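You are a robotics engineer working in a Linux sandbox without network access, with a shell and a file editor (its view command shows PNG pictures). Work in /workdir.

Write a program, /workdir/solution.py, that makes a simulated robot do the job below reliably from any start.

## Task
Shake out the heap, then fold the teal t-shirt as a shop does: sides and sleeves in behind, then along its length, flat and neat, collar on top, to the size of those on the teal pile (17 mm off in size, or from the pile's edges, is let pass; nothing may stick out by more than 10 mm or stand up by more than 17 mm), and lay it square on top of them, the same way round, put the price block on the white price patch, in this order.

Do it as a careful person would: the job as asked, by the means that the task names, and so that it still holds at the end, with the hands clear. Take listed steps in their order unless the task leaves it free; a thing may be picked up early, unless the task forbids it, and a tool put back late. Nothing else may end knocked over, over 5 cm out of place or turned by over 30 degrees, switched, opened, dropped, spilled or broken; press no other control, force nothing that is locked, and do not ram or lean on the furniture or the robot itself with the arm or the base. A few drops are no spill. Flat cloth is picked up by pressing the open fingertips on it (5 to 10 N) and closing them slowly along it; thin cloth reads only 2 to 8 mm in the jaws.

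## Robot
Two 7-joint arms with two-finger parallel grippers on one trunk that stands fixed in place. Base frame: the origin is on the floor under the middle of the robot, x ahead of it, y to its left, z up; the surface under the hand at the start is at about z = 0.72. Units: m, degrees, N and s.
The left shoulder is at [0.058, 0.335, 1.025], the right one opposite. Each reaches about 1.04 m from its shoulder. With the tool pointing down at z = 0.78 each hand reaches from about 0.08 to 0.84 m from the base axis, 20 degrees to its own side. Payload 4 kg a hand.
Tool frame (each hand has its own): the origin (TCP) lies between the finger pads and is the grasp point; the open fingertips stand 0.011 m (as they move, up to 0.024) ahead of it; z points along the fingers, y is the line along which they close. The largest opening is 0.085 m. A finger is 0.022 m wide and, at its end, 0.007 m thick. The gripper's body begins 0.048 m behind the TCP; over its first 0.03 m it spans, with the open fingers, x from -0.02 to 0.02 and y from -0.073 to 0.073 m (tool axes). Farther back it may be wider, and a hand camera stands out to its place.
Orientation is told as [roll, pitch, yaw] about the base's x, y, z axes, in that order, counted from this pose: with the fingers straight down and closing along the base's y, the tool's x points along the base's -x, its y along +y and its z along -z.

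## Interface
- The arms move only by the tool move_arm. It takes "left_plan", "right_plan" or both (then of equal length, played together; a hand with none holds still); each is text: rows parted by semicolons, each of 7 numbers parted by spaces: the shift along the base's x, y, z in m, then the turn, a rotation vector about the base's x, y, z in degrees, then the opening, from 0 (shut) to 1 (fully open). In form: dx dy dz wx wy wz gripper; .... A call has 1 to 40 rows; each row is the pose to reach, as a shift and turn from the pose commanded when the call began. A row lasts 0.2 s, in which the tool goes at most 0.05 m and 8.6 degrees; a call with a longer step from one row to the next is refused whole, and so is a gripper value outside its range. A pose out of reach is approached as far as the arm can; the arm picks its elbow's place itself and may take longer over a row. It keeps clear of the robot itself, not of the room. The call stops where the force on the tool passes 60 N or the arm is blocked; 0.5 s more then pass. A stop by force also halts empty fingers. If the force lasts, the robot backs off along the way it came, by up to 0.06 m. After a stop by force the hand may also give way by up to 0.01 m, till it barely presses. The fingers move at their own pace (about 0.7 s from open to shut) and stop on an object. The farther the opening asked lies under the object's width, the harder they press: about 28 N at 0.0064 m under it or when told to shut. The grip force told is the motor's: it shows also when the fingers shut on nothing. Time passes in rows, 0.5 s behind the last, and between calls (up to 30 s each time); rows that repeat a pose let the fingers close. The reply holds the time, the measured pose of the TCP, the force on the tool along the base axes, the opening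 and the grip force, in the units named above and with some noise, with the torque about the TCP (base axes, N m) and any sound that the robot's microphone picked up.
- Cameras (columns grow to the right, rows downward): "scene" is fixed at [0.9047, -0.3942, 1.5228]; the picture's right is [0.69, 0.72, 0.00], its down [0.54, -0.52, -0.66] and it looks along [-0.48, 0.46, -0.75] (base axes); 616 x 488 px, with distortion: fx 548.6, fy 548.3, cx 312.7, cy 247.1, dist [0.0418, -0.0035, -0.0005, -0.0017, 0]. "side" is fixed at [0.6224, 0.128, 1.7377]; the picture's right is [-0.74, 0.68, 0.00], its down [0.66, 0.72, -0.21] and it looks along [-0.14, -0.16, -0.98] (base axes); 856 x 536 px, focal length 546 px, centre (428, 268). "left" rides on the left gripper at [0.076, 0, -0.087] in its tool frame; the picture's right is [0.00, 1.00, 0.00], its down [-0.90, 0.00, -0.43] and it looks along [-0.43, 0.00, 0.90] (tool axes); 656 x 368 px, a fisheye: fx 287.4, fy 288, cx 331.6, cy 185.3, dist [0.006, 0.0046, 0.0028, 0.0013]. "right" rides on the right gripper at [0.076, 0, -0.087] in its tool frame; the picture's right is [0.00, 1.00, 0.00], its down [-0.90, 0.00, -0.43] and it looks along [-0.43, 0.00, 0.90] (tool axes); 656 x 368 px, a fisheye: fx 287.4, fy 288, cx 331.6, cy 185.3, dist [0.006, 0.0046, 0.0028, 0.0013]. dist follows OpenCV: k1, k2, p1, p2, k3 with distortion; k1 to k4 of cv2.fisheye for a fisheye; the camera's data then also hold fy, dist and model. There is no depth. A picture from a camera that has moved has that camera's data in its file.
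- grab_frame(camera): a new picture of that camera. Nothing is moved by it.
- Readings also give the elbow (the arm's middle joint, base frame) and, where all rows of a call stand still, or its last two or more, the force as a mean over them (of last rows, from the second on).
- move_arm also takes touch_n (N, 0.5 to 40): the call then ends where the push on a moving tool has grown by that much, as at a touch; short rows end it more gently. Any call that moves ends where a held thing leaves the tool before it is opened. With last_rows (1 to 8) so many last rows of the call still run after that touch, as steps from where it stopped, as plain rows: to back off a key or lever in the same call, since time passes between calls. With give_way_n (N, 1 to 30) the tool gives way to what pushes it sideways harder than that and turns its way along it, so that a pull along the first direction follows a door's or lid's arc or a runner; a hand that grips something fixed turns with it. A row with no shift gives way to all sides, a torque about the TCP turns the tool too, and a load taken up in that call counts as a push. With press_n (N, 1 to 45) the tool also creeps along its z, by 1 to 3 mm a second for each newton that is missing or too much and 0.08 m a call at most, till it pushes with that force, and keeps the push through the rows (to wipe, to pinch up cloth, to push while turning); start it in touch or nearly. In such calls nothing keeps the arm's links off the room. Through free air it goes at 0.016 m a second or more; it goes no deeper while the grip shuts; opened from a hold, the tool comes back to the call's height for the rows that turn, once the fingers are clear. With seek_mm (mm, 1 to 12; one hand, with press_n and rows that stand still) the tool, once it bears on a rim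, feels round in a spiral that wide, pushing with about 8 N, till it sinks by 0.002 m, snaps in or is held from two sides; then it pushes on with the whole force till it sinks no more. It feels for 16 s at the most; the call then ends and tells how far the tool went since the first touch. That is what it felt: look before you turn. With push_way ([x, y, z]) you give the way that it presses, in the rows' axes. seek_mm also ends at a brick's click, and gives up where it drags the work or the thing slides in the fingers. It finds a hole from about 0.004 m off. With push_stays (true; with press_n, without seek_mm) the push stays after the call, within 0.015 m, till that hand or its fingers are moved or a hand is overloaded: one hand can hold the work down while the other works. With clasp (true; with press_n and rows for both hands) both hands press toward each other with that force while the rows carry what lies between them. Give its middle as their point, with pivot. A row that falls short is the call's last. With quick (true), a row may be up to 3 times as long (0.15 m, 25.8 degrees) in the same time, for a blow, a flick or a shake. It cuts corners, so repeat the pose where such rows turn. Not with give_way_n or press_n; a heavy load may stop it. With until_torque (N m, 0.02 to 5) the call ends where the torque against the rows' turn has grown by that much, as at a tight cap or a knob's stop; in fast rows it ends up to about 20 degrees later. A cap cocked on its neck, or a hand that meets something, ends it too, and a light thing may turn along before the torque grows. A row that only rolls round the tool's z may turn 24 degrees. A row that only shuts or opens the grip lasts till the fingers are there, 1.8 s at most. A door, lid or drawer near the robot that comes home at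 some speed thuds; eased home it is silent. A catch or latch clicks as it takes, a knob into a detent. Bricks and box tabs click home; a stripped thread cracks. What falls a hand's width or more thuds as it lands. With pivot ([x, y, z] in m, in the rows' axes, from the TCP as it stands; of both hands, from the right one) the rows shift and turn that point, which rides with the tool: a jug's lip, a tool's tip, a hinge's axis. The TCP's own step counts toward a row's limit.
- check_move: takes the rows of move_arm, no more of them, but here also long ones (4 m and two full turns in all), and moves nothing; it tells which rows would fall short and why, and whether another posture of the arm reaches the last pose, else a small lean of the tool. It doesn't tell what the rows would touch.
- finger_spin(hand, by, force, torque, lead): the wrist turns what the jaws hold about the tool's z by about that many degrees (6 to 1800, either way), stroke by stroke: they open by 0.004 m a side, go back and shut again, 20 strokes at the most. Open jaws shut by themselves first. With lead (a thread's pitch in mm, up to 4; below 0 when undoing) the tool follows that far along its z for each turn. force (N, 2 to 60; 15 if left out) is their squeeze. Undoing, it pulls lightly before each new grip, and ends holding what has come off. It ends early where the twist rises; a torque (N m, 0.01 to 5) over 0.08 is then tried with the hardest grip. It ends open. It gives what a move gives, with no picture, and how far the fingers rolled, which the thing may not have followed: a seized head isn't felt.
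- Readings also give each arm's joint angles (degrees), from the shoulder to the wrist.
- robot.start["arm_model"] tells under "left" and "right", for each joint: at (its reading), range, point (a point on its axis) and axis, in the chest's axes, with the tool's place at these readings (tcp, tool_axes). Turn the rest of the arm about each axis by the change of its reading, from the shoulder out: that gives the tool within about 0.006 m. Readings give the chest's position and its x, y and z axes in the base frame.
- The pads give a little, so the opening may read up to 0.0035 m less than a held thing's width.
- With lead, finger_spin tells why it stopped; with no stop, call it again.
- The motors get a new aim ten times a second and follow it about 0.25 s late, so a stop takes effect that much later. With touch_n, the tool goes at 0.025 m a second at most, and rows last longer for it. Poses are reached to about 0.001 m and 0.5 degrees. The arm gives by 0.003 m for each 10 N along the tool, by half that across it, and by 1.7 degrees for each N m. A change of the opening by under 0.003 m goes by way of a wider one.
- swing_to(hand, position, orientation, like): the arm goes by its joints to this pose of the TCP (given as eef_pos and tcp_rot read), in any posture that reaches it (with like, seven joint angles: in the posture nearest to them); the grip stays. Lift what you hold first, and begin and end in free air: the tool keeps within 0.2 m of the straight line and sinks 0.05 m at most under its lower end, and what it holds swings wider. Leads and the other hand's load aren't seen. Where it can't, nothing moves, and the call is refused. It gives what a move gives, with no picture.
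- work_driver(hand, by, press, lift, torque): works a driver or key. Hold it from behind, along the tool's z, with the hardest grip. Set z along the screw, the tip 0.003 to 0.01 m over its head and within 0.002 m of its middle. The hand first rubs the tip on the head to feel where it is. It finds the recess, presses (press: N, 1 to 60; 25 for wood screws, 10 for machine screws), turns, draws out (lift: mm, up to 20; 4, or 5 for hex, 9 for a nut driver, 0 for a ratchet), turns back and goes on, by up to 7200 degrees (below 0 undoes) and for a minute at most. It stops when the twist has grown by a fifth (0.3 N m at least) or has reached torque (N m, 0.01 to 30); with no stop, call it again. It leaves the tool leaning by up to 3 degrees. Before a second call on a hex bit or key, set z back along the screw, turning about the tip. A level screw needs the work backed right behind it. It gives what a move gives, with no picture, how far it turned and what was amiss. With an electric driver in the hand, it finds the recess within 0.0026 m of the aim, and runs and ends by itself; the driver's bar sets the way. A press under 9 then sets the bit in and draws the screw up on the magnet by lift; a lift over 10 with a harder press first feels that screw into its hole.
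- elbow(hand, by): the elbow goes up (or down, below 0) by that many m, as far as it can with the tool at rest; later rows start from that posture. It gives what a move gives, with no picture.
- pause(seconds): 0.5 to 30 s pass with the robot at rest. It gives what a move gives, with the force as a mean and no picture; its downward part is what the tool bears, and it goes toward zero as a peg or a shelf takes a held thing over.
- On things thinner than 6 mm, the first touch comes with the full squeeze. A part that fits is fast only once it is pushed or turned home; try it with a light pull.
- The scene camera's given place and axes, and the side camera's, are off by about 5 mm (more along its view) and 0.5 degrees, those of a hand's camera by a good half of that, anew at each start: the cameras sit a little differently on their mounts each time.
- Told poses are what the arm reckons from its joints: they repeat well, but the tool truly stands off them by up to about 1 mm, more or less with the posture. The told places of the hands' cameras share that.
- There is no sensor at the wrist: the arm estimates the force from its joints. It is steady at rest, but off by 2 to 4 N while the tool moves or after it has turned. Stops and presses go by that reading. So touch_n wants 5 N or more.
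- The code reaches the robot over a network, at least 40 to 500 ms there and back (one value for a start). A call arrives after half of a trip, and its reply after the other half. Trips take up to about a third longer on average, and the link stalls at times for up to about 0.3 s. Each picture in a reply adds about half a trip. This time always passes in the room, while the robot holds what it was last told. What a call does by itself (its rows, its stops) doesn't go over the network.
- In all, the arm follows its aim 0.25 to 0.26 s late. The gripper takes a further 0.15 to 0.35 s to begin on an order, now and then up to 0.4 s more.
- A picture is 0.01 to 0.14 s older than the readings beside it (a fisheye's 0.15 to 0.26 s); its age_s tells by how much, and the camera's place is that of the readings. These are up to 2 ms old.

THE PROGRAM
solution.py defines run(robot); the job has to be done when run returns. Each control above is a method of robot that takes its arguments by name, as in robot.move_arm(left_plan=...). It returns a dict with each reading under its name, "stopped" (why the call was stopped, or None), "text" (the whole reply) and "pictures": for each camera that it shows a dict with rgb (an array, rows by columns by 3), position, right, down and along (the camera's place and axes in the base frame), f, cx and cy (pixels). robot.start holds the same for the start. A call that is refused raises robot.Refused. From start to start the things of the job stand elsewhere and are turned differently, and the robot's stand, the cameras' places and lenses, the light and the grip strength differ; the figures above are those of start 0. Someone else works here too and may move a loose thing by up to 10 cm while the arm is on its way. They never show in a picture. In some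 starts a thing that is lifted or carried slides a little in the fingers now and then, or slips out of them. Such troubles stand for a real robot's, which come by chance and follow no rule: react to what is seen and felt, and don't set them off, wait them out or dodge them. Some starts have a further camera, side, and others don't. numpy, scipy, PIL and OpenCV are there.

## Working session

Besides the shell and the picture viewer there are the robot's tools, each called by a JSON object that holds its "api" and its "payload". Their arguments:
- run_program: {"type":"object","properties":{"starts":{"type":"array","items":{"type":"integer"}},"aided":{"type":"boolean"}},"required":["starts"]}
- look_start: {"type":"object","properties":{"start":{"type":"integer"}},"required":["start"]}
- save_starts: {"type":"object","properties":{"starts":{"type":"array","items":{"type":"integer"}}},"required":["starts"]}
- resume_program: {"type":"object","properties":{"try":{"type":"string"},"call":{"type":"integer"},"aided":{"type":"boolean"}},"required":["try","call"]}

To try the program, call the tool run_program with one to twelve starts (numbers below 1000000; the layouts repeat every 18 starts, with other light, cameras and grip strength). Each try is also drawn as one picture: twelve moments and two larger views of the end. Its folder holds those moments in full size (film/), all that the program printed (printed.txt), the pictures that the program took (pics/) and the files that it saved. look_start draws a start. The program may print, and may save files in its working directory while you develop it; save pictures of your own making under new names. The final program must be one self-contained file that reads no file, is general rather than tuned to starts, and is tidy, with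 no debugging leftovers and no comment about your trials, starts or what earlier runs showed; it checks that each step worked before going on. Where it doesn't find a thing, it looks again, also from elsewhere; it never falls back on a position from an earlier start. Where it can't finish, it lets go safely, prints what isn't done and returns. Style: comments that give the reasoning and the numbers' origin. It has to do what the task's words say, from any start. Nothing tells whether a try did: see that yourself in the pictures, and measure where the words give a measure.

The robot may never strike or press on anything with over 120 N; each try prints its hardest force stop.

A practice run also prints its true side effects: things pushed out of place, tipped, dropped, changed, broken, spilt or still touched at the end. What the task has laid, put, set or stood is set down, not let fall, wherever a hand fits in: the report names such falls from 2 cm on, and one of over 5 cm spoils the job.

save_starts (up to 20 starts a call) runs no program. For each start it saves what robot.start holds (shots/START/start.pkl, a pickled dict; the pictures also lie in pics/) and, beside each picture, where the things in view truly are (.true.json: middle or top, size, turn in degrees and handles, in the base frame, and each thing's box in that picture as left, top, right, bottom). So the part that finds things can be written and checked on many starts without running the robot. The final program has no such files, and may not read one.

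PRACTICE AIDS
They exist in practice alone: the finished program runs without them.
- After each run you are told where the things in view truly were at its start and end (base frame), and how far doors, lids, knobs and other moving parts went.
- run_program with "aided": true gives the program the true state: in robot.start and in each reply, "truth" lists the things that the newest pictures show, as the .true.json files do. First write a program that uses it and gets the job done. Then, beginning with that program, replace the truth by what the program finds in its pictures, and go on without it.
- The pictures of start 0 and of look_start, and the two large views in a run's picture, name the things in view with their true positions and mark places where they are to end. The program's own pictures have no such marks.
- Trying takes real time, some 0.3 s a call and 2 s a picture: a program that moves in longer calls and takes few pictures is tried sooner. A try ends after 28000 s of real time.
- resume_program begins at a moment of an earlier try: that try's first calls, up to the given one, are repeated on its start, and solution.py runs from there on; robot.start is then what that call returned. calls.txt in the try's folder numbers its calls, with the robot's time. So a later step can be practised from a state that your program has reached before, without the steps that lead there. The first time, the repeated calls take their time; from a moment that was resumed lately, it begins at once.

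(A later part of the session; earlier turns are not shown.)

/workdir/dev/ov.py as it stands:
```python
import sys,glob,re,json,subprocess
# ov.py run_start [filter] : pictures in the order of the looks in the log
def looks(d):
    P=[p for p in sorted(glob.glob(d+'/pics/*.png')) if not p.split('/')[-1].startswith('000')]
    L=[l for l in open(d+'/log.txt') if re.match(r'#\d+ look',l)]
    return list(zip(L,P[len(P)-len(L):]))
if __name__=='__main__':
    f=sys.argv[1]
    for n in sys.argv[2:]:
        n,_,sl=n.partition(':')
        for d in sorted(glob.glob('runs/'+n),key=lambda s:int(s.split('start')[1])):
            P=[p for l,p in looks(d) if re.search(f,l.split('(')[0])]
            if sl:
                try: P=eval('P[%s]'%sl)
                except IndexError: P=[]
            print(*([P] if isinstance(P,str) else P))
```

```bash
cd /workdir && cat src/b_see.py
```

```text
CELL = 0.001
MAP_CORNER = np.array([0.40, -0.45])
MAP = MAP_CORNER + CELL * np.moveaxis(np.indices((800, 950)), 0, -1)


def project(picture, points):
    """Pixels of base-frame points in a hand camera's picture (OpenCV's fisheye model)."""
    offset = np.asarray(points) - picture["position"]
    x, y, z = (offset @ np.asarray(picture[axis]) for axis in ("right", "down", "along"))
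    radius = np.hypot(x, y) + 1e-12
    angle = np.arctan2(radius, z)
    scale = angle * np.polyval([*picture["dist"][::-1], 1], angle ** 2) / radius
    return np.stack([picture["f"] * x * scale + picture["cx"], picture["fy"] * y * scale + picture["cy"]], -1)


def sample(picture, points):
    """The colours that a picture shows at a grid of points; black outside it."""
    pixels = project(picture, points).astype(np.float32)
    return cv2.remap(np.asarray(picture["rgb"], np.float32), pixels, None, cv2.INTER_LINEAR)


def level(grid, z):
    return np.concatenate([grid, np.full(grid.shape[:-1] + (1,), z)], -1)


def blur(image, sigma):
    return cv2.GaussianBlur(image.astype(np.float32), (0, 0), sigma)


def is_teal(colours):
    r, g, b = np.moveaxis(blur(colours, 1), -1, 0)
    return (g - r > 0.1 * (g + r) + 3) & (b - r > 0.08 * (b + r) + 3) & (b < 1.5 * g)


def disc(radius):
    return cv2.getStructuringElement(cv2.MORPH_ELLIPSE, (2 * radius + 1,) * 2)


def opened(mask, radius):
    return cv2.morphologyEx(mask.astype(np.uint8), cv2.MORPH_OPEN, disc(radius)) > 0


def closed(mask, radius):
    return cv2.morphologyEx(mask.astype(np.uint8), cv2.MORPH_CLOSE, disc(radius)) > 0


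def blobs(mask, least):
    """The connected parts of a mask with at least so many cells, largest first."""
    labels, _ = ndimage.label(mask)
    sizes = np.bincount(labels.ravel())[1:]
    return [labels == 1 + i for i in np.argsort(-sizes) if sizes[i] >= least]


def outline(mask):
    contours, _ = cv2.findContours(mask.astype(np.uint8), cv2.RETR_EXTERNAL, cv2.CHAIN_APPROX_NONE)
    return MAP_CORNER + CELL * max(contours, key=len)[:, 0, ::-1]


def filled(polygon):
    cells = np.round((np.asarray(polygon) - MAP_CORNER) / CELL).astype(np.int32)[:, ::-1]
    return cv2.fillPoly(np.zeros(MAP.shape[:2], np.uint8), [cells], 1) > 0


def hull(places):
    return filled(cv2.convexHull(np.asarray(places, np.float32))[:, 0])


def upright_grid(picture, centre, half_width, below, over):
    """A grid of points round a centre in the upright plane that faces the camera."""
    across = np.append(heading(bearing(centre - picture["position"]) + 90), 0)
    z, s = np.meshgrid(np.arange(-below, over, CELL), np.arange(-half_width, half_width, CELL), indexing="ij")
    return centre + z[..., None] * UP + s[..., None] * across


def lowest_tip(picture, holder):
    """The lowest cloth that hangs under a hand, as if it hung as far away as that hand."""
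    grid = upright_grid(picture, holder, 0.15, 0.58, -0.2)
    parts = blobs(opened(is_teal(sample(picture, grid)), 2), 500)
    if not parts:
        raise Setback("no cloth hangs under the hand")
    points = grid[parts[0]]
    return points[points[:, 2] < points[:, 2].min() + 0.003].mean(0)


def tip_in_depth(first, second, tip):
    """Slides a tip along the first picture's ray till the second shows the same cloth round it."""
    ray = unit(tip - first["position"])

    def mismatch(point):
        grid = upright_grid(first, point, 0.025, 0.015, 0.025)
        a, b = (blur(is_teal(sample(p, grid)), 2) for p in (first, second))
        return np.mean((a - b) ** 2)

    return min((tip + d * ray for d in np.arange(-0.12, 0.12, 0.002)), key=mismatch)


# Half of the flat shirt's outline, as (from the hem, from the middle line), measured in pictures.
HALF_SHIRT = np.array([(0.0, 0.0), (0.0, 0.157), (0.23, 0.154), (0.219, 0.198), (0.298, 0.247),
                       (0.373, 0.137), (0.403, 0.062), (0.415, 0.052), (0.402, 0.028), (0.399, 0.0)])
SHIRT = np.vstack([HALF_SHIRT, HALF_SHIRT[-2:0:-1] * [1, -1]])
HEM_CORNER, SLEEVE_TIP = HALF_SHIRT[1], HALF_SHIRT[4]
SHIRT_LENGTH = 0.415
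PRINT_PLACE = np.array([0.266, 0.0])
PRINT_AREA = np.pi * 0.062 ** 2


def along_polygon(corners, step=0.005):
    return np.vstack([np.linspace(a, b, int(np.linalg.norm(b - a) / step) + 1, endpoint=False)
                      for a, b in zip(corners, np.roll(corners, -1, 0))])


class Frame:
    """A place and a heading on the table: coordinates are (ahead, to the left)."""

    def __init__(self, origin, angle):
        self.origin, self.angle = np.asarray(origin, float), wrap(angle)
        self.axes = np.array([heading(angle), heading(angle + 90)])

    def world(self, local):
        return self.origin + np.asarray(local) @ self.axes

    def local(self, world):
        return (np.asarray(world) - self.origin) @ self.axes.T


def at_places(field, places):
    return ndimage.map_coordinates(field, np.moveaxis((places - MAP_CORNER) / CELL, -1, 0), order=1, mode="nearest")


def fit_shirt(mask):
    """Lays the outline of collar, shoulders and sleeves on a mask: its frame, and the share that fits."""
    gap = np.where(mask, ndimage.distance_transform_edt(mask), -ndimage.distance_transform_edt(~mask)) * CELL
    edge = along_polygon(SHIRT)
    edge = edge[edge[:, 0] > 0.12]
    shoulders = edge[:, 0] > 0.365
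    weight = np.where(shoulders, 3.0, 1.0)

    def misses(x):
        return at_places(gap, Frame(x[:2], x[2]).world(edge - PRINT_PLACE))

    def cost(miss, scale):
        return np.minimum(np.abs(miss), scale) @ weight

    centres = MAP[::8, ::8][gap[::8, ::8] > min(0.02, gap.max() / 2)]
    guesses = []
    for angle in range(0, 360, 6):
        costs = cost(at_places(gap, centres[:, None] + Frame((0, 0), angle).world(edge - PRINT_PLACE)), 0.02)
        guesses.append((costs.min(), *centres[costs.argmin()], angle))
    fits = [optimize.least_squares(lambda x: misses(x) * np.sqrt(weight), guess[1:], loss="cauchy", f_scale=0.005,
                                   x_scale=[0.01, 0.01, 3], diff_step=1e-3).x for guess in sorted(guesses)[:5]]
    best = min(fits, key=lambda x: cost(misses(x), 0.01))
    frame = Frame(Frame(best[:2], best[2]).world(-PRINT_PLACE), best[2])
    return frame, np.mean(np.abs(misses(best))[shoulders] < 0.006)


def rectangle(mask):
    """The smallest rectangle round a mask: a frame along its long side, and its length and width."""
    centre, size, angle = cv2.minAreaRect(outline(mask).astype(np.float32))
    if size[0] < size[1]:
        size, angle = size[::-1], angle + 90
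    return Frame(centre, wrap(angle, 180)), np.array(size)


def teal_parts(colours, but=False):
    """The teal things in a map, each with its dark print, which may reach to its edge."""
    red, green, blue = np.moveaxis(blur(colours, 1), -1, 0)
    parts = []
    for teal in blobs(opened(is_teal(colours) & ~np.asarray(but), 2), 5000):
        dark = (green < 0.7 * np.median(green[teal])) & (red < 1.25 * blue) & hull(outline(teal))
        parts.append(blobs(opened(ndimage.binary_fill_holes(closed(teal | dark, 2)), 3), 1)[0])
    return parts


def find_print(colours, mask):
    """The middle of the round print within a mask, and the share of it that shows."""
    parts = blobs(ndimage.binary_fill_holes(opened(~is_teal(colours) & mask, 2)), 150)
    if not parts:
        return None, 0.0
    return MAP[parts[0]].mean(0), parts[0].sum() * CELL ** 2 / PRINT_AREA


class Cloth:
    """The shirt on the table, as one picture from above shows it."""

    def __init__(self, colours, mask):
        self.mask, self.rim, self.area = mask, outline(mask), mask.sum() * CELL ** 2
        self.print_place, self.print_share = find_print(colours, mask)

    def edges(self, frame, ahead):
        """The left and the right edge, so far along a frame."""
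        rim = frame.local(self.rim)
        across = rim[np.abs(rim[:, 0] - ahead) < 0.004, 1]
        if not len(across):
            raise Setback("the shirt is shorter than it should be")
        return np.array([across.max(), across.min()])

    def body(self):
        """For a shirt that lies stretched out, print up: the frame of its middle line, and its length.

        The line runs from midway between the sides through the print; the collar's tips lie SHIRT_LENGTH ahead.
        """
        cells = MAP[self.mask]
        skirt = cells
        for _ in range(4):
            frame = Frame(self.print_place, bearing(self.print_place - skirt.mean(0)))
            ahead = frame.local(cells)[:, 0]
            skirt = cells[np.abs(ahead + 0.19) < 0.03]
            if not len(skirt):
                raise Setback("the shirt is shorter than it should be")
        return Frame(frame.world((ahead.max() - SHIRT_LENGTH, 0)), frame.angle), np.ptp(ahead)

    def widths(self, frame, stations):
        return np.array([np.ptp(self.edges(frame, ahead)) for ahead in stations])


def relief(pictures, grid, levels):
    """Heights over a grid of places: the level at which two pictures show the same weave."""
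    greys = [dict(p, rgb=np.log(np.sum(p["rgb"], -1) + 30.0)) for p in pictures]
    costs = []
    for z in levels:
        views = [sample(p, level(grid, z)) for p in greys]
        views = [blur(v, 0.8) - blur(v, 4) for v in views]
        a, b = (v / np.sqrt(blur(v * v, 5) + 1e-5) for v in views)
        costs.append(blur((a - b) ** 2, 6))
    return levels[np.argmin(costs, 0)]


def patch_of(frame, length, width):
    """A grid of places that covers a rectangle round a frame's origin."""
    return frame.world(np.moveaxis(np.mgrid[-length / 2:length / 2:CELL, -width / 2:width / 2:CELL], 0, -1))


def pile_outline(pictures, z):
    """The frame (toward the collar) and the size of a rectangle of teal with the print on it, or None."""
    views = [sample(p, level(MAP, z)) for p in pictures]
    for mask in teal_parts(views[0], but=~is_teal(views[-1])):
        frame, size = rectangle(mask)
        place, share = find_print(views[0], mask)
        if share > 0.5 and 0.14 < size[1] and size[0] < 0.3 and mask.sum() * CELL ** 2 > 0.85 * size.prod():
            turn = 90 * round(wrap(bearing(frame.origin - place) - frame.angle) / 90)
            return Frame(frame.origin, frame.angle + turn), size
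    return None


def white_label(picture, z, size):
    """The frame of the white rectangle of about this size, at this height; None if there is none."""
    colours = blur(sample(picture, level(MAP, z)), 1)
    teal = is_teal(colours)
    wood = (colours[..., 0] > 1.2 * colours[..., 2] + 5) & ~teal
    if not wood.any():
        return None
    grey, blue = colours.min(-1), colours[..., 2] / (colours.sum(-1) + 1)
    neutral = (blue > np.median(blue[wood]) + 0.04) & ~teal
    for contrast in (1.3, 1.5, 1.15):
        mask = ndimage.binary_fill_holes(closed(neutral & (grey > contrast * np.median(grey[wood])), 7))
        for part in blobs(opened(mask & closed(neutral, 3), 6), 600):
            frame, seen = rectangle(part)
            if np.abs(seen - size).max() < 0.009 and part.sum() * CELL ** 2 > 0.8 * seen.prod():
                return frame
    return None
```

```bash
cd /workdir && cat src/c_spread.py
```

```text
def rest_pose(hand):
    return reach(hand, np.array([0.60, 0.21 * SIDE[hand], 1.08]), 1.0, 25)


def aside_pose(hand):
    """A pose that leaves the middle of the table, and the view of it, to the other hand."""
    return rest_pose(hand) if hand == "right" else tips_at([0.56, 0.335, 1.04], tool(0, 25), 1.0)


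def withdraw(arms):
    """Brings both arms to rest with the elbows up, whatever posture they are in."""
    for hand in sorted(HANDS, key=lambda h: SIDE[h] * arms.tips(h)[1]):
        arms.swing(hand, rest_pose(hand))


def overview(arms, hand="left"):
    place = [0.59, 0.13, 1.14] if hand == "left" else [0.585, 0.06, 1.12]
    arms.move({hand: tips_at(place, tool(0, 23), 1.0), OTHER[hand]: aside_pose(OTHER[hand])})
    return arms.look(hand)


def see_shirt(arms, pile, hands=HANDS):
    """The shirt on the table, or None if neither hand's camera shows it beside the pile."""
    for hand in hands:
        picture = overview(arms, hand)
        if park_block(arms, picture):
            picture = overview(arms, hand)
        colours = sample(picture, level(MAP, TABLE + 0.005))
        parts = teal_parts(colours, but=pile.hides(picture, TABLE + 0.005))
        if parts:
            return Cloth(colours, parts[0])
    return None


def pinch(arms, grips, opening=0.42, floor=0.0, dwell=1):
    """Presses the open fingertips on the cloth at {hand: (place, axes)} and shuts them slowly."""
    def at(height, gap, rows=1):
        return {**{h: tips_at(above(xy, floor + height), axes, gap) for h, (xy, axes) in grips.items()}, "rows": rows}

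    arms.move(at(0.10, opening), at(0.015, opening), at(-0.003, opening, 2), at(-0.003, opening, dwell),
              at(-0.003, opening * 0.5), at(-0.003, 0), at(-0.003, 0), at(0.002, 0), at(0.012, 0))
    arms.check_hold(*grips)


def pinch_tip(arms, hand, place):
    axes = reach(hand, above(place, 0), lean=10)[1]
    arms.move({hand: tips_at(above(place, 0.16), axes, 0.42)})
    pinch(arms, {hand: (place, axes)})


def hang_pose(hand):
    return reach(hand, np.array([0.76, 0.12, 1.41]), lean=45)


def level_hand(hand, target, back, aside=0.0, rise=0.0, opening=0.85):
    """The TCP so far short of a target, with the fingers level and pointing away from the shoulder."""
    azimuth = bearing(target - SHOULDER[hand])
    tcp = target + np.append(aside * heading(azimuth + 90) - back * heading(azimuth), rise)
    return tcp, tool(bearing(tcp - SHOULDER[hand]), 90), opening


def locate_lowest_tip(arms, hand, top):
    """Finds the lowest tip of the hanging shirt from afar, then its depth from two near places."""
    def seen_from(pose):
        arms.move({hand: pose})
        arms.check_hold(OTHER[hand])
        picture = arms.look(hand)
        return picture, lowest_tip(picture, top)

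    _, tip = seen_from(level_hand(hand, top, 0.2, rise=-0.42))
    oblique, _ = seen_from(level_hand(hand, tip, 0.17, 0.07 * SIDE[hand], -0.06))
    straight, tip = seen_from(level_hand(hand, tip, 0.17, -0.02 * SIDE[hand], -0.06))
    return tip_in_depth(straight, oblique, tip)


def take_lowest_tip(arms, holder):
    """Hangs the shirt from one hand and grips its lowest tip with the other; returns their distance."""
    hand = OTHER[holder]
    top = hang_pose(holder)[0]
    arms.move({holder: hang_pose(holder), hand: level_hand(hand, top, 0.2, rise=-0.42)})
    for bite in (0.010, 0.016, 0.022):
        tip = locate_lowest_tip(arms, hand, top)
        note("tip", tip.round(3))  # DEV
        arms.move({hand: level_hand(hand, tip, 0.07, rise=-0.02)}, {hand: level_hand(hand, tip, 0.0, rise=-0.02)},
                  {hand: level_hand(hand, tip, 0.0, rise=bite), "rows": 2},
                  {hand: level_hand(hand, tip, 0.0, rise=bite, opening=0.0)})
        if arms.holds(hand):
            break
        arms.move({hand: level_hand(hand, tip, 0.07, rise=bite)})
    arms.check_hold(hand, holder)
    return np.linalg.norm(arms.tips(holder) - arms.pose(hand)[0])


def both(places, shift, height, leans=(0, 0), opening=0.0):
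    return {h: reach(h, above(xy + shift, height), opening, lean) for h, xy, lean in zip(HANDS, places, leans)}


def shake(arms, way):
    """Two quick flicks of both hands."""
    out = {h: arms.shifted(h, way) for h in HANDS}
    back = {h: arms.shifted(h) for h in HANDS}
    arms.move(out, back, out, back, back, speed=0.7, quick=True)
    arms.check_hold(*HANDS)


def lay_diagonal(arms, span):
    near = np.array([0.54, -0.03])
    places = (near + 0.96 * span * heading(63), near)
    away = heading(-27)
    arms.move({"left": reach("left", np.array([0.82, 0.28, 1.28]), lean=45),
               "right": reach("right", np.array([0.70, 0.0, 1.0]), lean=60)},
              both(places, 0.15 * away, 0.38, (45, 30)))
    shake(arms, 0.08 * UP)
    arms.move(both(places, 0.33 * away, 0.34, (45, 30)), both(places, 0.31 * away, 0.28, (45, 30)),
              both(places, 0.04 * away, 0.05, (30, 20)), both(places, 0, 0.02, (30, 20)))
    arms.check_hold(*HANDS)
    arms.move({h: arms.shifted(h, opening=0.5) for h in HANDS},
              {h: arms.shifted(h, (-0.03, 0.02 * SIDE[h], 0.02), 0.5) for h in HANDS},
              {h: arms.shifted(h, (-0.03, 0.0, 0.15), 0.5) for h in HANDS})


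def unpinch(arms, hands, opening=0.55, height=0.0):
    """Undoes a pinch: the fingertips go down on the cloth and spread it out again."""
    def at(z, gap):
        return {h: tips_at(above(arms.tips(h), z), arms.pose(h)[1], gap) for h in hands}

    arms.move(at(height + 0.004, 0), at(height + 0.002, opening / 2), at(height + 0.002, opening), at(height + 0.003, opening), at(height + 0.1, opening))


def inside(cloth, place, depth):
    """The nearest place that lies so deep within the shirt's outline."""
    cells = MAP[ndimage.distance_transform_edt(cloth.mask) * CELL >= depth]
    return cells[np.linalg.norm(cells - place, axis=1).argmin()]


def spread_by_shoulders(arms, cloth, shirt):
    grips = [inside(cloth, xy, 0.016) for xy in shirt.world([(0.358, 0.125), (0.358, -0.125)])]
    pinch(arms, {h: (xy, reach(h, above(xy, 0), lean=30)[1]) for h, xy in zip(HANDS, grips)}, opening=0.35)
    half = np.linalg.norm(grips[0] - grips[1]) / 2 - 0.006
    places = np.array([(0, 0.10 + half), (0, 0.10 - half)])

    def at(x, z, lean=30):
        return both(places, np.array([x, 0]), z, (lean, lean))

    arms.move(at(0.80, 0.25), at(0.68, 0.44))
    shake(arms, np.array([-0.08, 0, 0.02]))
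    arms.move(at(0.43, 0.42, 15), at(0.43, 0.24, 15), at(0.55, 0.14, 20), at(0.70, 0.06, 50), at(0.88, 0.045, 55),
              at(0.89, 0.012, 50))
    arms.check_hold(*HANDS)
    unpinch(arms, HANDS)


def spread_by_tips(arms, place):
    pinch_tip(arms, "left", place)
    arms.move({"left": arms.shifted("left", 0.15 * UP)})
    span = take_lowest_tip(arms, "left")
    note("span", span)  # DEV
    lay_diagonal(arms, span)
    return span


def lay_in_middle(arms, hand):
    """Lifts the shirt clear by one hand and trails it onto the free middle of the table."""
    arms.move({hand: reach(hand, np.append(arms.tips(hand)[:2], 1.15), lean=35)},
              {hand: reach(hand, np.array([0.70, 0.10, 1.27]), lean=35)})
    arms.move(*({hand: reach(hand, above((x, 0.10), z), lean=30)} for x, z in ((0.66, 0.3), (0.76, 0.12), (0.84, 0.03))))
    arms.move({hand: arms.shifted(hand, opening=0.8)}, {hand: arms.shifted(hand, (0.0, 0.0, 0.15), 0.8)})


def fetch(arms, place):
    """Brings the shirt to the middle from a place whose height is not known, such as the pile or its board."""
    hand = "left" if place[1] > 0 else "right"
    axes = reach(hand, above(place, 0), lean=20, azimuth=0)[1]
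    arms.move({hand: tips_at(above(place, 0.2), axes, 0.42), OTHER[hand]: aside_pose(OTHER[hand])},
              {hand: tips_at(above(place, 0.08), axes, 0.42)})
    arms.move({hand: tips_at(above(place, -0.003), axes, 0.42)}, speed=0.02, touch_n=6)
    arms.move({hand: arms.shifted(hand, opening=0.2)}, {hand: arms.shifted(hand, opening=0.0)},
              {hand: arms.shifted(hand, 0.03 * UP, 0.0)})
    arms.check_hold(hand)
    lay_in_middle(arms, hand)


def lies_open(cloth):
    if cloth.print_share < 0.75 or cloth.area < 0.115:
        return False
    body, length = cloth.body()
    widths = cloth.widths(body, (0.04, 0.1, 0.16))
    note("open?", body.origin.round(3), round(body.angle, 1), round(length, 3), widths.round(3), cloth.edges(body, 0.26).round(3))  # DEV
    return (abs(body.angle) < 12 and 0.405 < length < 0.455 and np.all(widths > (0.293, 0.293, 0.286)) and widths.max() < 0.335
            and np.abs(cloth.edges(body, 0.26)).min() > 0.148)


def free_tip(cloth, shirt, pile):
    """The corner of the outline to lift the shirt by; None if no corner lies on the free part of the table."""
    x, y = cloth.rim.T
    free = (x > 0.505) & (x < 1.0) & (y < 0.43) & (pile.frame.local(cloth.rim)[:, 1] > pile.size[1] / 2 + 0.055)
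    cover = np.where(free, at_places(blur(cloth.mask, 25), cloth.rim), 1)
    wishes = shirt.world(np.array([SLEEVE_TIP, HEM_CORNER]) * (1, 1 if cloth.print_share else -1)) if shirt else []
    for near in [np.linalg.norm(cloth.rim - wish, axis=1) < 0.04 for wish in wishes] + [free]:
        if near.any() and cover[near].min() < (0.45 if near is free else 0.37):
            note("corner", cloth.rim[near][cover[near].argmin()], round(cover[near].min(), 2), near is free)  # DEV
            return inside(cloth, cloth.rim[near][cover[near].argmin()], 0.008)
    return None


def shake_out(arms, pile):
    """Works on the shirt till it lies open, print up and collar away; returns how it lies."""
    span = 0.0
    while True:
        cloth = see_shirt(arms, pile)
        if cloth: note("cloth", cloth.mask.sum(), round(cloth.print_share, 2))  # DEV
        if cloth and lies_open(cloth):
            return cloth
        arms.check_time()
        if not cloth:
            pile.clear(arms)
            continue
        shirt, fit = fit_shirt(cloth.mask)
        note("fit", shirt.origin.round(3), round(shirt.angle), round(fit, 2))  # DEV
        known = fit > 0.6 and cloth.area > 0.08
        if known and span > 0.44 and cloth.print_share and -80 < shirt.angle < 40:
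            spread_by_shoulders(arms, cloth, shirt)
            span = 0.0
            continue
        tip = free_tip(cloth, shirt if known else None, pile)
        if tip is None:
            fetch(arms, inside(cloth, MIDDLE, 0.015))
            span = 0.0
        else:
            span = spread_by_tips(arms, tip)
```

```bash
cd /workdir && cat src/d_fold.py src/e_lay.py
```

```text
def tuck(arms, side, shoulder, hem, pull=0.01):
    """Folds one side in behind, along the line through a place at the shoulder and one at the hem."""
    angle = bearing(shoulder - hem)
    outward = heading(angle + 90 * side)

    def at(out, height, opening=0.0, **pace):
        return {"left": reach("left", above(shoulder + out * outward, height), opening, 30, angle - 8),
                "right": reach("right", above(hem + out * outward, height), opening, 40 if side > 0 else 30, angle + 12), **pace}

    arms.move({"left": at(0, 0.2, 0.42)["left"], "right": tips_at(above((hem[0], 0), 0.18), tool(5, 25), 0.42)})
    grips = {"left": (shoulder, at(0, 0)["left"][1]), "right": (hem, at(0, 0)["right"][1])}
    pinch(arms, grips, dwell=3)
    thin = {h: grips[h] for h in HANDS if arms.width(h) < 0.0025}
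    note("tuck", [round(arms.width(h) * 1000, 1) for h in HANDS])  # DEV
    if thin:
        unpinch(arms, thin, 0.42)
        pinch(arms, thin, 0.5, dwell=5)
        note("again", [round(arms.width(h) * 1000, 1) for h in HANDS])  # DEV
    arms.move(at(-0.03, 0.06), at(-0.11, 0.15), at(-0.18, 0.17))
    arms.move(at(-0.16, 0.135), at(pull - 0.08, 0.055), at(pull - 0.025, 0.03), at(pull - 0.012, 0.012), speed=0.15)
    arms.check_hold(*HANDS)
    arms.move(at(pull - 0.008, 0.012, 0.25), at(pull - 0.003, 0.012, 0.25, rows=3), at(pull + 0.025, 0.014, 0.25, rows=3),
              at(pull + 0.025, 0.1, 0.25), {"left": at(0, 0.2, 1.0)["left"], "right": tips_at(above((hem[0], -0.05), 0.2), tool(5, 25), 1.0)})


STATIONS = (0.35, 0.07)
STRIP_WIDTHS = np.array([0.171, 0.180])


def see_front(arms, pile, hands=HANDS):
    cloth = see_shirt(arms, pile, hands)
    if not cloth or cloth.print_share < 0.6:
        raise Setback("the shirt no longer lies print up")
    report(cloth)  # DEV
    return cloth


def fold_sides(arms, cloth, pile):
    """Tucks in the left side, then the right one, whose line is measured off from the first fold."""
    body, _ = cloth.body()
    report(cloth)  # DEV
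    tuck(arms, 1, *body.world(np.transpose([STATIONS, STRIP_WIDTHS / 2 - (0.005, 0.009)])))
    cloth = see_front(arms, pile)
    body = Frame(cloth.print_place, body.angle)
    body = Frame(body.world((body.local(cloth.rim)[:, 0].max() - SHIRT_LENGTH, 0)), body.angle)
    first = np.array([cloth.edges(body, ahead)[0] for ahead in STATIONS])
    note("first", first.round(3))  # DEV
    if np.abs(first - STRIP_WIDTHS / 2).max() > 0.025:
        raise Setback("the left side has not gone in")
    tuck(arms, -1, *body.world(np.transpose([STATIONS, first - STRIP_WIDTHS + 0.005])))


def see_strip(arms, pile):
    """The shirt with both sides in, seen by the camera that also measures the pile."""
    strip = see_front(arms, pile, ("right", "left"))
    body, length = strip.body()
    widths = strip.widths(body, np.arange(0.04, 0.37, 0.02))
    if length < 0.40 or widths.min() < 0.15 or widths.max() > 0.20:
        raise Setback("the sides are not folded in evenly")
    return strip


def abreast(frame, half, ahead, z, pitch, opening=0.0, leans=(16, 16)):
    """Poses for both hands side by side on a line across a frame, the jaws closing along it."""
    poses = {}
    for hand, least in zip(HANDS, leans):
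        point = np.append(frame.world((ahead, SIDE[hand] * half)), z)
        for more in range(30):
            axes = tool(frame.angle + 90, -SIDE[hand] * (least + more), bank=-min(pitch + more, 75))
            poses[hand] = tips_at(point, axes, opening)
            if wrist_distance(hand, poses[hand]) < REACH:
                break
        else:
            raise Setback("a place is out of the %s arm's reach" % hand)
    return poses


def stereo_pair(arms, place):
    """Two pictures of a place from above, 0.1 m apart, by the right hand's camera."""
    pictures = []
    for aside in (0.06, -0.04):
        arms.move({"right": tips_at([place[0] - 0.11, max(place[1], -0.27) + aside, 1.03], tool(0, 23), 1.0),
                   "left": aside_pose("left")})
        pictures.append(arms.look("right"))
    return pictures


class Pile:
    """The pile of folded shirts: its frame (from its middle toward the collar), its size and its top."""

    def __init__(self, arms):
        self.top = TABLE + 0.05
        self.locate(arms)
        spot = self.frame.world((-0.04, 0))
        arms.move({"right": tips_at([*spot, self.top + 0.03], tool(0, 15), 0.3)})
        arms.move({"right": arms.shifted("right", -0.06 * UP)}, speed=0.015, touch_n=6)
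        if not arms.last["stopped"]:
            raise Setback("the pile is not to be felt where it is seen")
        self.top = arms.tips("right")[2]
        note("top", self.top)  # DEV
        arms.move({"right": arms.shifted("right", 0.1 * UP)})

    def locate(self, arms):
        for place in ([0.60, -0.21, 1.08], [0.66, -0.05, 1.1], [0.55, -0.3, 1.14]):
            arms.move({"right": tips_at(place, tool(0, 23), 1.0), "left": aside_pose("left")})
            found = pile_outline([arms.look("right")], self.top - 0.015)
            found = found and pile_outline(stereo_pair(arms, found[0].origin), self.top - 0.015)
            if found:
                self.frame, self.size = found
                note("pile", self.frame.origin.round(3), round(self.frame.angle, 1), self.size.round(3))  # DEV
                return
        raise Setback("the pile is not to be seen")

    def clear(self, arms):
        """Takes the shirt off the pile again; lifted by its neck, it falls open."""
        fetch(arms, self.frame.world((self.size[0] / 2 - 0.03, 0)))
        self.locate(arms)

    def hides(self, picture, z):
        """The part of the map at a height that the pile covers, as a camera sees it."""
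        corners = self.frame.world((self.size / 2 + 0.012) * [(1, 1), (1, -1), (-1, -1), (-1, 1)])
        eye = np.asarray(picture["position"])
        shadow = eye[:2] + (corners - eye[:2]) * (eye[2] - z) / (eye[2] - self.top)
        return hull(np.vstack([corners, shadow]))


def cross_line(strip, pile):
    body, _ = strip.body()
    stations = np.linspace(0.18, 0.36, 10)
    slope, offset = np.polyfit(stations, [strip.edges(body, x).mean() for x in stations], 1)
    middle = Frame(body.world((0, offset)), body.angle + np.degrees(slope))
    fold = Frame(middle.world((middle.local(strip.rim)[:, 0].max() - pile.size[0] - 0.002, 0)), middle.angle)
    half = np.ptp(strip.edges(fold, 0)) / 2 - 0.04
    note("fold", fold.origin.round(3), round(fold.angle, 1), round(half, 3))  # DEV
    return fold, half


PINCH_LEANS, CARRY_LEANS = (26, 14), (42, 16)


def pinch_across(arms, pile):
    for _ in range(3):
        fold, half = cross_line(see_strip(arms, pile), pile)
        grips = abreast(fold, half, 0, TABLE, 0, leans=PINCH_LEANS)
        arms.move({"right": rest_pose("right")}, abreast(fold, half + 0.06, -0.06, TABLE + 0.2, 0, 0.65, PINCH_LEANS))
        pinch(arms, {h: (fold.world((0, SIDE[h] * half)), grips[h][1]) for h in HANDS}, 0.65, dwell=4)
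        note("cross", [round(arms.width(h) * 1000, 1) for h in HANDS])  # DEV
        if min(arms.width(h) for h in HANDS) > 0.0042:
            return fold, half
        unpinch(arms, HANDS, 0.65)
    raise Setback("the pinch does not take the sides that lie underneath")


def fold_onto_pile(arms, fold, half, pile):
    peel = ((0.02, 0.05, 5), (0.1, 0.10, 30), (0.2, 0.17, 45), (0.22, 0.24, 55), (0.2, 0.31, 55))
    arms.move(*(abreast(fold, half, x, TABLE + z, pitch, leans=PINCH_LEANS) for x, z, pitch in peel), speed=0.15)
    arms.check_hold(*HANDS)
    near = Frame(pile.frame.world((0.003 - pile.size[0] / 2, 0)), pile.frame.angle)

    def at(x, z, pitch, opening=0.0, **pace):
        return {**abreast(near, half, x, pile.top + z, pitch, opening, CARRY_LEANS), **pace}

    arms.move(at(0.225, 0.26, 68), at(0.225, 0.245, 68, rows=3))
    arms.check_hold(*HANDS)
    arms.move(at(0.22, 0.195, 64), at(0.13, 0.10, 48), at(0.04, 0.035, 45), at(0.014, 0.008, 45), speed=0.15)
    arms.move(at(0.011, 0.013, 45, 0.3, rows=2), at(0.008, 0.016, 45, 0.3, rows=2), at(-0.03, 0.018, 45, 0.3, rows=4),
              at(-0.045, 0.12, 45, 0.3), {"left": reach("left", np.array([0.62, 0.05, 0.97]), 1.0, 50)})
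    arms.swing("left", rest_pose("left"))


def pat(arms, pile, places):
    """Presses the folded shirt flat at these places."""
    steps = []
    for place in places:
        axes = reach("right", np.append(place, pile.top), 0.15, 15, pile.frame.angle, -10)[1]
        steps += [{"right": tips_at([*place, pile.top + z], axes, 0.15)} for z in (0.06, 0.02, 0.005, 0.005, 0.06)]
    arms.move(*steps)


def measure_packet(pictures, pile):
    """How far the shirt reaches past the pile's four edges, the print's share and place, and the highest spot."""
    views = [sample(p, level(MAP, pile.top + 0.012)) for p in pictures]
    grid = patch_of(pile.frame, *pile.size)
    parts = [teal_parts(view) for view in views]
    if not all(parts):
        raise Setback("the pile is not to be seen")
    masks = [max(part, key=lambda mask: at_places(mask * 1.0, grid).sum()) for part in parts]
    packet = Cloth(views[0], masks[0] & masks[1])
    rim = pile.frame.local(packet.rim)
    overhang = np.array([rim.max(0), -rim.min(0)]) - (pile.size + 0.004) / 2
    heights = ndimage.median_filter(relief(pictures, grid, pile.top + np.arange(-0.01, 0.07, 0.001))[::3, ::3], 7) - pile.top
    return packet, overhang, grid[::3, ::3][6:-6, 6:-6], heights[6:-6, 6:-6]


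def finish(arms, pile):
    """Pats the shirt flat and looks it over; returns what is amiss, or None."""
    packet, overhang, places, heights = measure_packet(stereo_pair(arms, pile.frame.origin), pile)  # DEV
    note("laid", (overhang * 1000).round().tolist(), (np.percentile(heights, [0, 5, 50, 95, 100]) * 1000).round())  # DEV
    pat(arms, pile, pile.frame.world([(s * x, s * 0.06) for s in (1, -1) for x in (-0.08, -0.025, 0.025, 0.08)]))
    packet, overhang, places, heights = measure_packet(stereo_pair(arms, pile.frame.origin), pile)
    note("patted", (overhang * 1000).round().tolist(), (np.percentile(heights, [0, 5, 50, 95, 100]) * 1000).round())  # DEV
    if packet.print_share < 0.75 or np.percentile(heights, 5) < 0.007:
        return "the shirt does not cover the pile with its front"
    if overhang.max() > 0.017 or overhang.sum(0).max() > 0.022:
        return "the shirt reaches %.0f mm past the pile" % (1000 * overhang.max())
    return None
```

```bash
cd /workdir && cat src/f_block.py src/y_main.py src/z_dev.py; cat /tmp/m3.py; cat /tmp/t4.py; cat dev/exp.sh
```

```text
BLOCK_SIZE = np.array([0.05, 0.03])
BLOCK_HEIGHT = 0.03
PATCH_SIZE = np.array([0.09, 0.07])
BOARD = 0.009


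def search(arms, z, size, views):
    """Looks for a white rectangle from one (hand, place) after another."""
    for hand, place in views:
        arms.move({hand: tips_at(place, tool(0, 20), 1.0), OTHER[hand]: aside_pose(OTHER[hand])})
        frame = white_label(arms.look(hand), z, size)
        if frame:
            note("label", size, frame.origin.round(3), round(frame.angle))  # DEV
            return frame
    return None


def close_view(hand, place):
    return hand, [place[0] - 0.06, np.clip(place[1], -0.3, 0.34), 0.92]


def find_block(arms, near=None):
    """The hand on the block's side, and the block's frame as that hand sees it from close by."""
    def nearer_hand(place):
        return "left" if place[1] > 0.1 else "right"

    views = [("left", [0.57, 0.25, 1.1]), ("right", [0.57, -0.15, 1.1]), ("left", [0.48, 0.33, 1.0]),
             ("right", [0.5, 0.0, 1.0]), ("left", [0.68, 0.2, 1.05])]
    for _ in range(3):
        if near is not None:
            hand = nearer_hand(near)
            block = search(arms, TABLE + BLOCK_HEIGHT, BLOCK_SIZE, [close_view(hand, near)])
            if block:
                return hand, block
        block = search(arms, TABLE + BLOCK_HEIGHT, BLOCK_SIZE, views)
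        near = block.origin if block else None
    raise Setback("the price block is not to be seen")


def move_block(arms, hand, block, goal, floors=(0.0, 0.0)):
    """Carries the block low over the table and sets it down by touch, its long side along the goal's frame."""
    across, lean = (0, -10) if hand == "left" else (90, 15)
    width = BLOCK_SIZE[1 if hand == "left" else 0]

    def at(frame, height, opening):
        return {hand: (above(frame.origin, BLOCK_HEIGHT + height), tool(wrap(frame.angle + 90, 180) - 90 + across, lean), opening)}

    arms.move(at(block, 0.09, 1.0), at(block, floors[0] + 0.025, 1.0))
    arms.move(at(block, floors[0], 1.0), touch_n=8)
    if not arms.last["stopped"]:
        arms.move(at(block, floors[0], 0.0))
    if abs(arms.width(hand) - width) < 0.006:
        clear = max(floors) + 0.009
        try:
            arms.move(at(block, clear, 0.0), at(goal, clear, 0.0), speed=0.15)
            arms.move(at(goal, floors[1] - 0.004, 0.0), speed=0.012, touch_n=6)
        except Setback as reason:
            print("Setback:", reason)
    arms.move({hand: arms.shifted(hand, opening=1.0)}, {hand: arms.shifted(hand, 0.12 * UP, 1.0)})


def park_block(arms, picture):
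    """Moves the block to the near left corner if the picture shows it where the shirt will be spread."""
    block = white_label(picture, TABLE + BLOCK_HEIGHT, BLOCK_SIZE)
    if not block or block.origin[1] < 0.1 or block.origin[1] > 0.32 and block.origin[0] < 0.63:
        return False
    move_block(arms, *find_block(arms, block.origin), Frame((0.55, 0.37), 90))
    return True


def place_block(arms, pile):
    """The left hand brings the block to the table's middle, the right one from there to the patch."""
    board = pile.frame.world((-0.17, 0))
    views = [("right", [board[0] - 0.05, max(board[1], -0.27) + aside, z]) for aside, z in ((0.02, 0.98), (0.1, 1.0), (0.0, 1.1))]
    near, patch = None, None
    for _ in range(8):
        hand, block = find_block(arms, near)
        goal, floors = Frame((0.58, 0.03), 90), (0.0, 0.0)
        if hand == "right":
            if patch and np.linalg.norm(block.origin - patch.origin) < 0.01:
                patch = search(arms, TABLE + BOARD, PATCH_SIZE, views[:1]) or patch
                if np.linalg.norm(block.origin - patch.origin) < 0.01:
                    return
            goal = patch = search(arms, TABLE + BOARD, PATCH_SIZE, views) or patch
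            if not patch:
                raise Setback("the price patch is not to be seen")
            floors = (BOARD if pile.frame.local(block.origin)[1] < 0.11 else 0.0, BOARD)
        move_block(arms, hand, block, goal, floors)
        near = goal.origin
    raise Setback("the price block does not come to stand on its patch")


def let_go(arms):
    """After a setback the hands rise and part; one that still holds the shirt lays it down in the middle."""
    keeper = max((h for h in HANDS if arms.opening[h] == 0 and arms.holds(h)), key=lambda h: arms.tips(h)[2], default=None)
    opening = {h: 0.0 if h == keeper else 0.6 for h in HANDS}
    apart = {h: np.array([0.68, 0.05 + 0.18 * SIDE[h], 1.05]) for h in HANDS}
    rise = {h: np.clip(apart[h] - arms.tips(h), (0, -0.12, 0), (0, 0.12, 0.15)) for h in HANDS}
    arms.move({h: arms.shifted(h, 0.01 * UP, opening[h]) for h in HANDS},
              {h: arms.shifted(h, rise[h], opening[h]) for h in HANDS},
              {h: reach(h, apart[h], opening[h], 40) for h in HANDS})
    withdraw(arms)
    if keeper:
        arms.move({OTHER[keeper]: aside_pose(OTHER[keeper])})
        lay_in_middle(arms, keeper)


def stack_shirt(arms, pile):
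    """Spreads, folds and stacks the shirt, anew after each setback; returns what is amiss in the end, or None."""
    while True:
        try:
            fold_sides(arms, shake_out(arms, pile), pile)
            pile.locate(arms)
            fold_onto_pile(arms, *pinch_across(arms, pile), pile)
            fault = finish(arms, pile)
            if not fault or arms.last["t"] > LAST_REDO:
                return fault
            print("Folding anew:", fault)
            pile.clear(arms)
        except Setback as reason:
            print("Setback:", reason)
            let_go(arms)
            arms.check_time()


def main(robot):
    arms = Arms(robot)
    withdraw(arms)
    pile = Pile(arms)
    fault = stack_shirt(arms, pile)
    if fault:
        print("Not done well:", fault)
    place_block(arms, pile)
    arms.move({h: rest_pose(h) for h in HANDS})


import time, builtins, os
T0 = time.time()
def note(*a):
    with open('log.txt','a') as f: builtins.print(*a,file=f)
def print(*a):
    note('PRINT',*a); builtins.print(*a)
def variant(robot,n):
    if 'VARIANT' in os.environ: return int(os.environ['VARIANT'])%n
    return int(round(robot.start['left_eef_pos'][0]*1e4)+round(robot.start['right_eef_pos'][1]*1e4))%n
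class Spy:
    def __init__(s,robot): s.r=robot; s.start=robot.start; s.Refused=robot.Refused; s.n=0
    def __getattr__(s,name):
        f=getattr(s.r,name)
        def call(**k):
            import traceback
            who='/'.join(fr.name for fr in traceback.extract_stack()[:-1] if fr.name in globals() and fr.name not in ('run','main'))
            r=f(**k); s.n+=1
            if name=='grab_frame':
                t=[o for o in r.get('truth') or [] if o['name']=='teal t-shirt']
                note('#%d look %s %s'%(s.n,k['camera'],who),*[(o['own_corners'],'neck',o['neck'],'top',o['top_z'],'open',o['lies_open'],'centre',o['centre'],'corners',o['corners']) for o in t])
            elif name!='check_move':
                note('#%d %s %s real %.0f t %.1f'%(s.n,name[:5],who,time.time()-T0,r['t']),'STOP '+str(r['stopped']) if r['stopped'] else '',
                  *['| %s %s w%.1f g%.0f F%s'%(h[0],np.round(r[h+'_eef_pos'],3).tolist(),r[h+'_width']*1e3,r[h+'_gripper_force'],np.round(r[h+'_force']).astype(int).tolist()) for h in HANDS],'@',*[(r[h+'_elbow'],r[h+'_joint angles']) for h in HANDS])
                if r['stopped']: note(r['text'][:300])
            return r
        return call
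def run(robot):
    import traceback,warnings; warnings.simplefilter('ignore')
    try: main(Spy(robot))
    except Exception as e: note(traceback.format_exc()); builtins.print('ERR',repr(e)[:200])
def report(c):
    try:
        fr,L=c.body(); note('body',round(c.print_share,2),fr.origin.round(3),round(fr.angle,1),round(L,3),fr.local(c.print_place).round(3)[0],[(c.edges(fr,x)*1000).round().astype(int).tolist() for x in (0.04,0.1,0.18,0.27,0.355)])
    except Setback as e: note('body',e)
def nudge(arms, pile, side, stations, to=0.092):
    steps = []
    for ahead in stations:
        axes = reach("right", np.append(pile.frame.world((ahead, side * 0.13)), pile.top), 0.0, 15, pile.frame.angle, -32 if side < 0 else 8)[1]
        steps += [{"right": tips_at([*pile.frame.world((ahead, side * out)), pile.top + z], axes), "rows": rows}
                  for out, z, rows in ((0.125, 0.07, 1), (0.125, 0.006, 2), (0.125, 0.006, 1), (to, 0.006, 4), (to, 0.006, 2), (0.12, 0.006, 2), (0.12, 0.07, 1))]
    arms.move(*steps)

def meas(arms, pile, what):
    packet, overhang, places, heights = measure_packet(stereo_pair(arms, pile.frame.origin), pile)
    note(what, (overhang * 1000).round().tolist(), (np.percentile(heights, [0, 5, 50, 95, 100]) * 1000).round())

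def main(robot):
    arms = Arms(robot)
    pile = Pile.__new__(Pile); pile.top = 0.769; pile.frame = Frame((0.748, -0.253), 0.8); pile.size = np.array([0.228, 0.184])
    note("pile [0.748 -0.253] 0.8 fold_onto_pile")
    fold, half = Frame((0.703, 0.131), 3.0), 0.049
    grips = abreast(fold, half, 0, TABLE, 0, leans=PINCH_LEANS)
    arms.move(abreast(fold, half + 0.06, -0.06, TABLE + 0.2, 0, 0.65, PINCH_LEANS))
    pinch(arms, {h: (fold.world((0, SIDE[h] * half)), grips[h][1]) for h in HANDS}, 0.65, dwell=4)
    fold_onto_pile(arms, fold, half, pile)
    meas(arms, pile, "laid")
    nudge(arms, pile, 1, (0.02, 0.07))
    nudge(arms, pile, -1, (0.02, 0.07))
    meas(arms, pile, "nudged")
    pat(arms, pile, pile.frame.world([(s * x, s * 0.055) for s in (1, -1) for x in (-0.08, -0.025, 0.025, 0.075)]))
    meas(arms, pile, "patted")
import sys; sys.path.insert(0,'/workdir/dev')
from lays import *
def neckline(colours, shirt, q):
    grey = np.log(colours[..., 1:].sum(-1) + 1)
    seams = blur(grey, 4) - blur(grey, 1.2)
    across = np.linspace(-0.045, 0.045, 60)
    def darkness(low, shift, half):
        arc = np.transpose([low + (0.403 - low) * np.abs(across / half) ** 2.4, across + shift])
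        return np.percentile(at_places(seams, shirt.world(arc)), q)
    return max(darkness(low, shift, half) for low in np.arange(0.336, 0.361, 0.0015) for shift in np.arange(-0.012, 0.013, 0.002) for half in (0.056, 0.06, 0.064, 0.068))
R={0:[],1:[]}
for p,v in D.items():
    if v['fit']<0.7 or np.linalg.norm(v['neck']-(0.4,0))>0.03: continue
    fr=Frame(v['o'],v['a']); col=sample(load(p),level(MAP,0.725)); up=int(v['own'][3,1]>v['own'][2,1]); R[up].append([neckline(col,fr,q) for q in (10,20,35)]+[v['share']/10])
for u in (0,1):
    A=np.array(R[u]); print(u); print((A[np.argsort(A[:,1])].T*1000).round().astype(int))
#!/bin/bash
# exp.sh file : solution.py with this main instead of y_main
cd /workdir; cat src/[a-x]_*.py $1 src/z_dev.py > solution.py
```

```bash
cd /workdir && ls dev runs | head -150; cat dev/pm.py; cat dev/sl.sh; python3 dev/pm.py 035
```

```text
dev:
base.py
cam.py
cv.sh
e1.py
e2.py
e3.py
e4.py
e5.py
e6.py
exp.sh
jt.py
kin.py
lays.py
lg.sh
mock.py
mont.py
ov.py
patch.py
pk.py
pm.py
pv.py
sl.sh
st.py
stg.py
sv.py
t28.py
tfit.py
tv.py
var.sh
vis.py
x1.py

runs:
003_start3
004_start3
005_start11
005_start13
005_start2
005_start3
006_start0
006_start1
006_start11
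006_start13
006_start2
006_start3
006_start6
006_start8
007_start0
007_start11
007_start13
007_start2
007_start3
007_start6
008_start0
009_start0
010_start0
011_start0
012_start0
013_start0
014_start0
014_start1
014_start13
014_start15
014_start2
014_start3
014_start4
014_start5
014_start6
014_start7
014_start8
014_start9
015_start0
015_start1
015_start13
015_start2
015_start3
015_start4
015_start6
015_start8
016_start0
017_start0
018_start0
019_start0
020_start0
021_start0
022_start0
023_start0
024_start0
025_start0
026_start0
027_start0
028_start1
028_start10
028_start12
028_start14
028_start17
028_start2
028_start5
028_start7
029_start1
029_start10
029_start13
029_start14
029_start2
029_start4
029_start5
029_start7
030_start0
031_start0
032_start0
033_start0
034_start0
035_start0
035_start1
035_start13
035_start14
035_start16
035_start17
035_start2
035_start3
035_start6
035_start7
035_start8
035_start9
036_start0
import sys,glob,re,json; sys.path.insert(0,'/workdir/dev')
from cam import load
from ov import looks
exec(open('/workdir/src/a_motion.py').read()+open('/workdir/src/b_see.py').read())
# pm.py run... : the last stereo pair of each run in the pile's frame, with the pile's true outline (red) and 17 mm round it
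o=[]
for a in sys.argv[1:]:
  a,_,k=a.partition(':')
  for d in sorted(glob.glob('runs/'+a+('' if 'start' in a else '*')),key=lambda s:int(s.split('start')[1])):
    log=open(d+'/log.txt').read()
    if 'fold_onto_pile' not in log and '/pat' not in log and ' pat' not in log: continue
    P=[p for l,p in looks(d) if 'stereo_pair' in l]; P=P[:len(P)+2*int(k or 0)][-2:]; pics=[load(p) for p in P]
    m=re.findall(r'pile \[ *([-\d.]+) +([-\d.]+) *\] ([-\d.]+)',log)[-1]; fr=Frame((float(m[0]),float(m[1])),float(m[2]))
    z=0.771+0.010; g=patch_of(fr,0.29,0.26)
    V=[sample(p,level(MAP,z)) for p in pics]; M=[max(teal_parts(v),key=lambda m:at_places(m*1.0,g).sum()) for v in V]; c=Cloth(V[0],M[0]&M[1]); rim=fr.local(c.rim)
    top=re.findall(r"'top', ([\d.]+)",log)
    print(d[5:],'ends',(np.array([rim[:,0].min(),rim[:,0].max()])*1000).round(),'edges',[(c.edges(fr,x)*1000).round().astype(int).tolist() for x in (-0.08,-0.03,0.03,0.06,0.085)],'W',round(np.ptp(rim[:,1])*1000),'print',(fr.local(c.print_place)*1000).round() if c.print_share else '','top',top[-1:] )
    im=np.mean([sample(p,level(g,z+0.008)) for p in pics[:1]],0); im[:,:130]=sample(pics[1],level(g,z+0.008))[:,:130]; im=np.clip(im*150/np.median(im[...,1]),0,255).astype(np.uint8)[::-1,::-1,::-1].copy()
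    cv2.rectangle(im,(130-94,145-114),(130+94,145+114),(0,0,255),1)
    H=relief(pics,g,np.arange(0.75,0.83,0.001))[::-1,::-1]-0.771; h=cv2.applyColorMap(np.clip((H+0.005)/0.055*255,0,255).astype(np.uint8),cv2.COLORMAP_TURBO); h[at_places(c.mask*1.0,g)[::-1,::-1]<0.5]=0
    im=cv2.resize(im,None,fx=1.25,fy=1.25,interpolation=cv2.INTER_CUBIC); h=cv2.resize(h,(150,167)); h=np.pad(h,((0,im.shape[0]-167),(0,0),(0,0))); cv2.putText(h,d[5:].replace('start',''),(2,200),0,0.55,(255,255,255)); o.append(np.hstack([im,h]))
n=min(4,len(o)); o+=[o[0]*0]*(-len(o)%n)
cv2.imwrite('/workdir/pics/m.png',np.vstack([np.hstack(o[i:i+n]) for i in range(0,len(o),n)]))
#!/bin/bash
# short log
for d in "$@"; do echo "== $d"; grep -av "^#" $d/log.txt | grep -av "^t:\|^left_\|^right_\|^  \|^Trace\|^tip\|^label\|^$" | cut -c1-170 | tr '\n' '|' | sed 's/|cloth/\ncloth/g; s/|body/\nbody/g' | sed -E 's/([0-9]\.[0-9]{3})[0-9]+/\1/g'; echo; done
035_start0 ends [-117.  116.] edges [[86, -90], [89, -95], [97, -97], [96, -98], [92, -81]] W 194 print [-18.   2.] top ['0.808']
035_start2 ends [-118.  125.] edges [[91, -89], [98, -95], [106, -102], [106, -103], [104, -102]] W 210 print [-25.   4.] top ['0.799']
035_start3 ends [-110.  100.] edges [[81, -79], [81, -81], [83, -83], [84, -82], [80, -80]] W 168 print [-41.   2.] top ['0.776']
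035_start6 ends [-117.  115.] edges [[88, -87], [93, -90], [106, -93], [109, -94], [107, -92]] W 204 print [-31.  -3.] top ['0.803']
035_start7 ends [-120.  116.] edges [[87, -88], [89, -93], [99, -97], [99, -97], [98, -96]] W 197 print [-24.   1.] top ['0.801']
035_start8 ends [-116.  108.] edges [[89, -90], [91, -97], [95, -106], [97, -108], [96, -104]] W 205 print [-26.  -2.] top ['0.803']
035_start9 ends [-116.  114.] edges [[87, -87], [89, -89], [99, -93], [106, -93], [101, -93]] W 199 print [-27.  -7.] top ['0.802']
035_start13 ends [-110.  119.] edges [[81, -85], [87, -86], [94, -87], [96, -88], [98, -81]] W 186 print [-19.   2.] top ['0.803']
035_start17 ends [-116.  116.] edges [[88, -88], [95, -88], [108, -90], [110, -92], [108, -92]] W 202 print [-33.   5.] top ['0.801']
```

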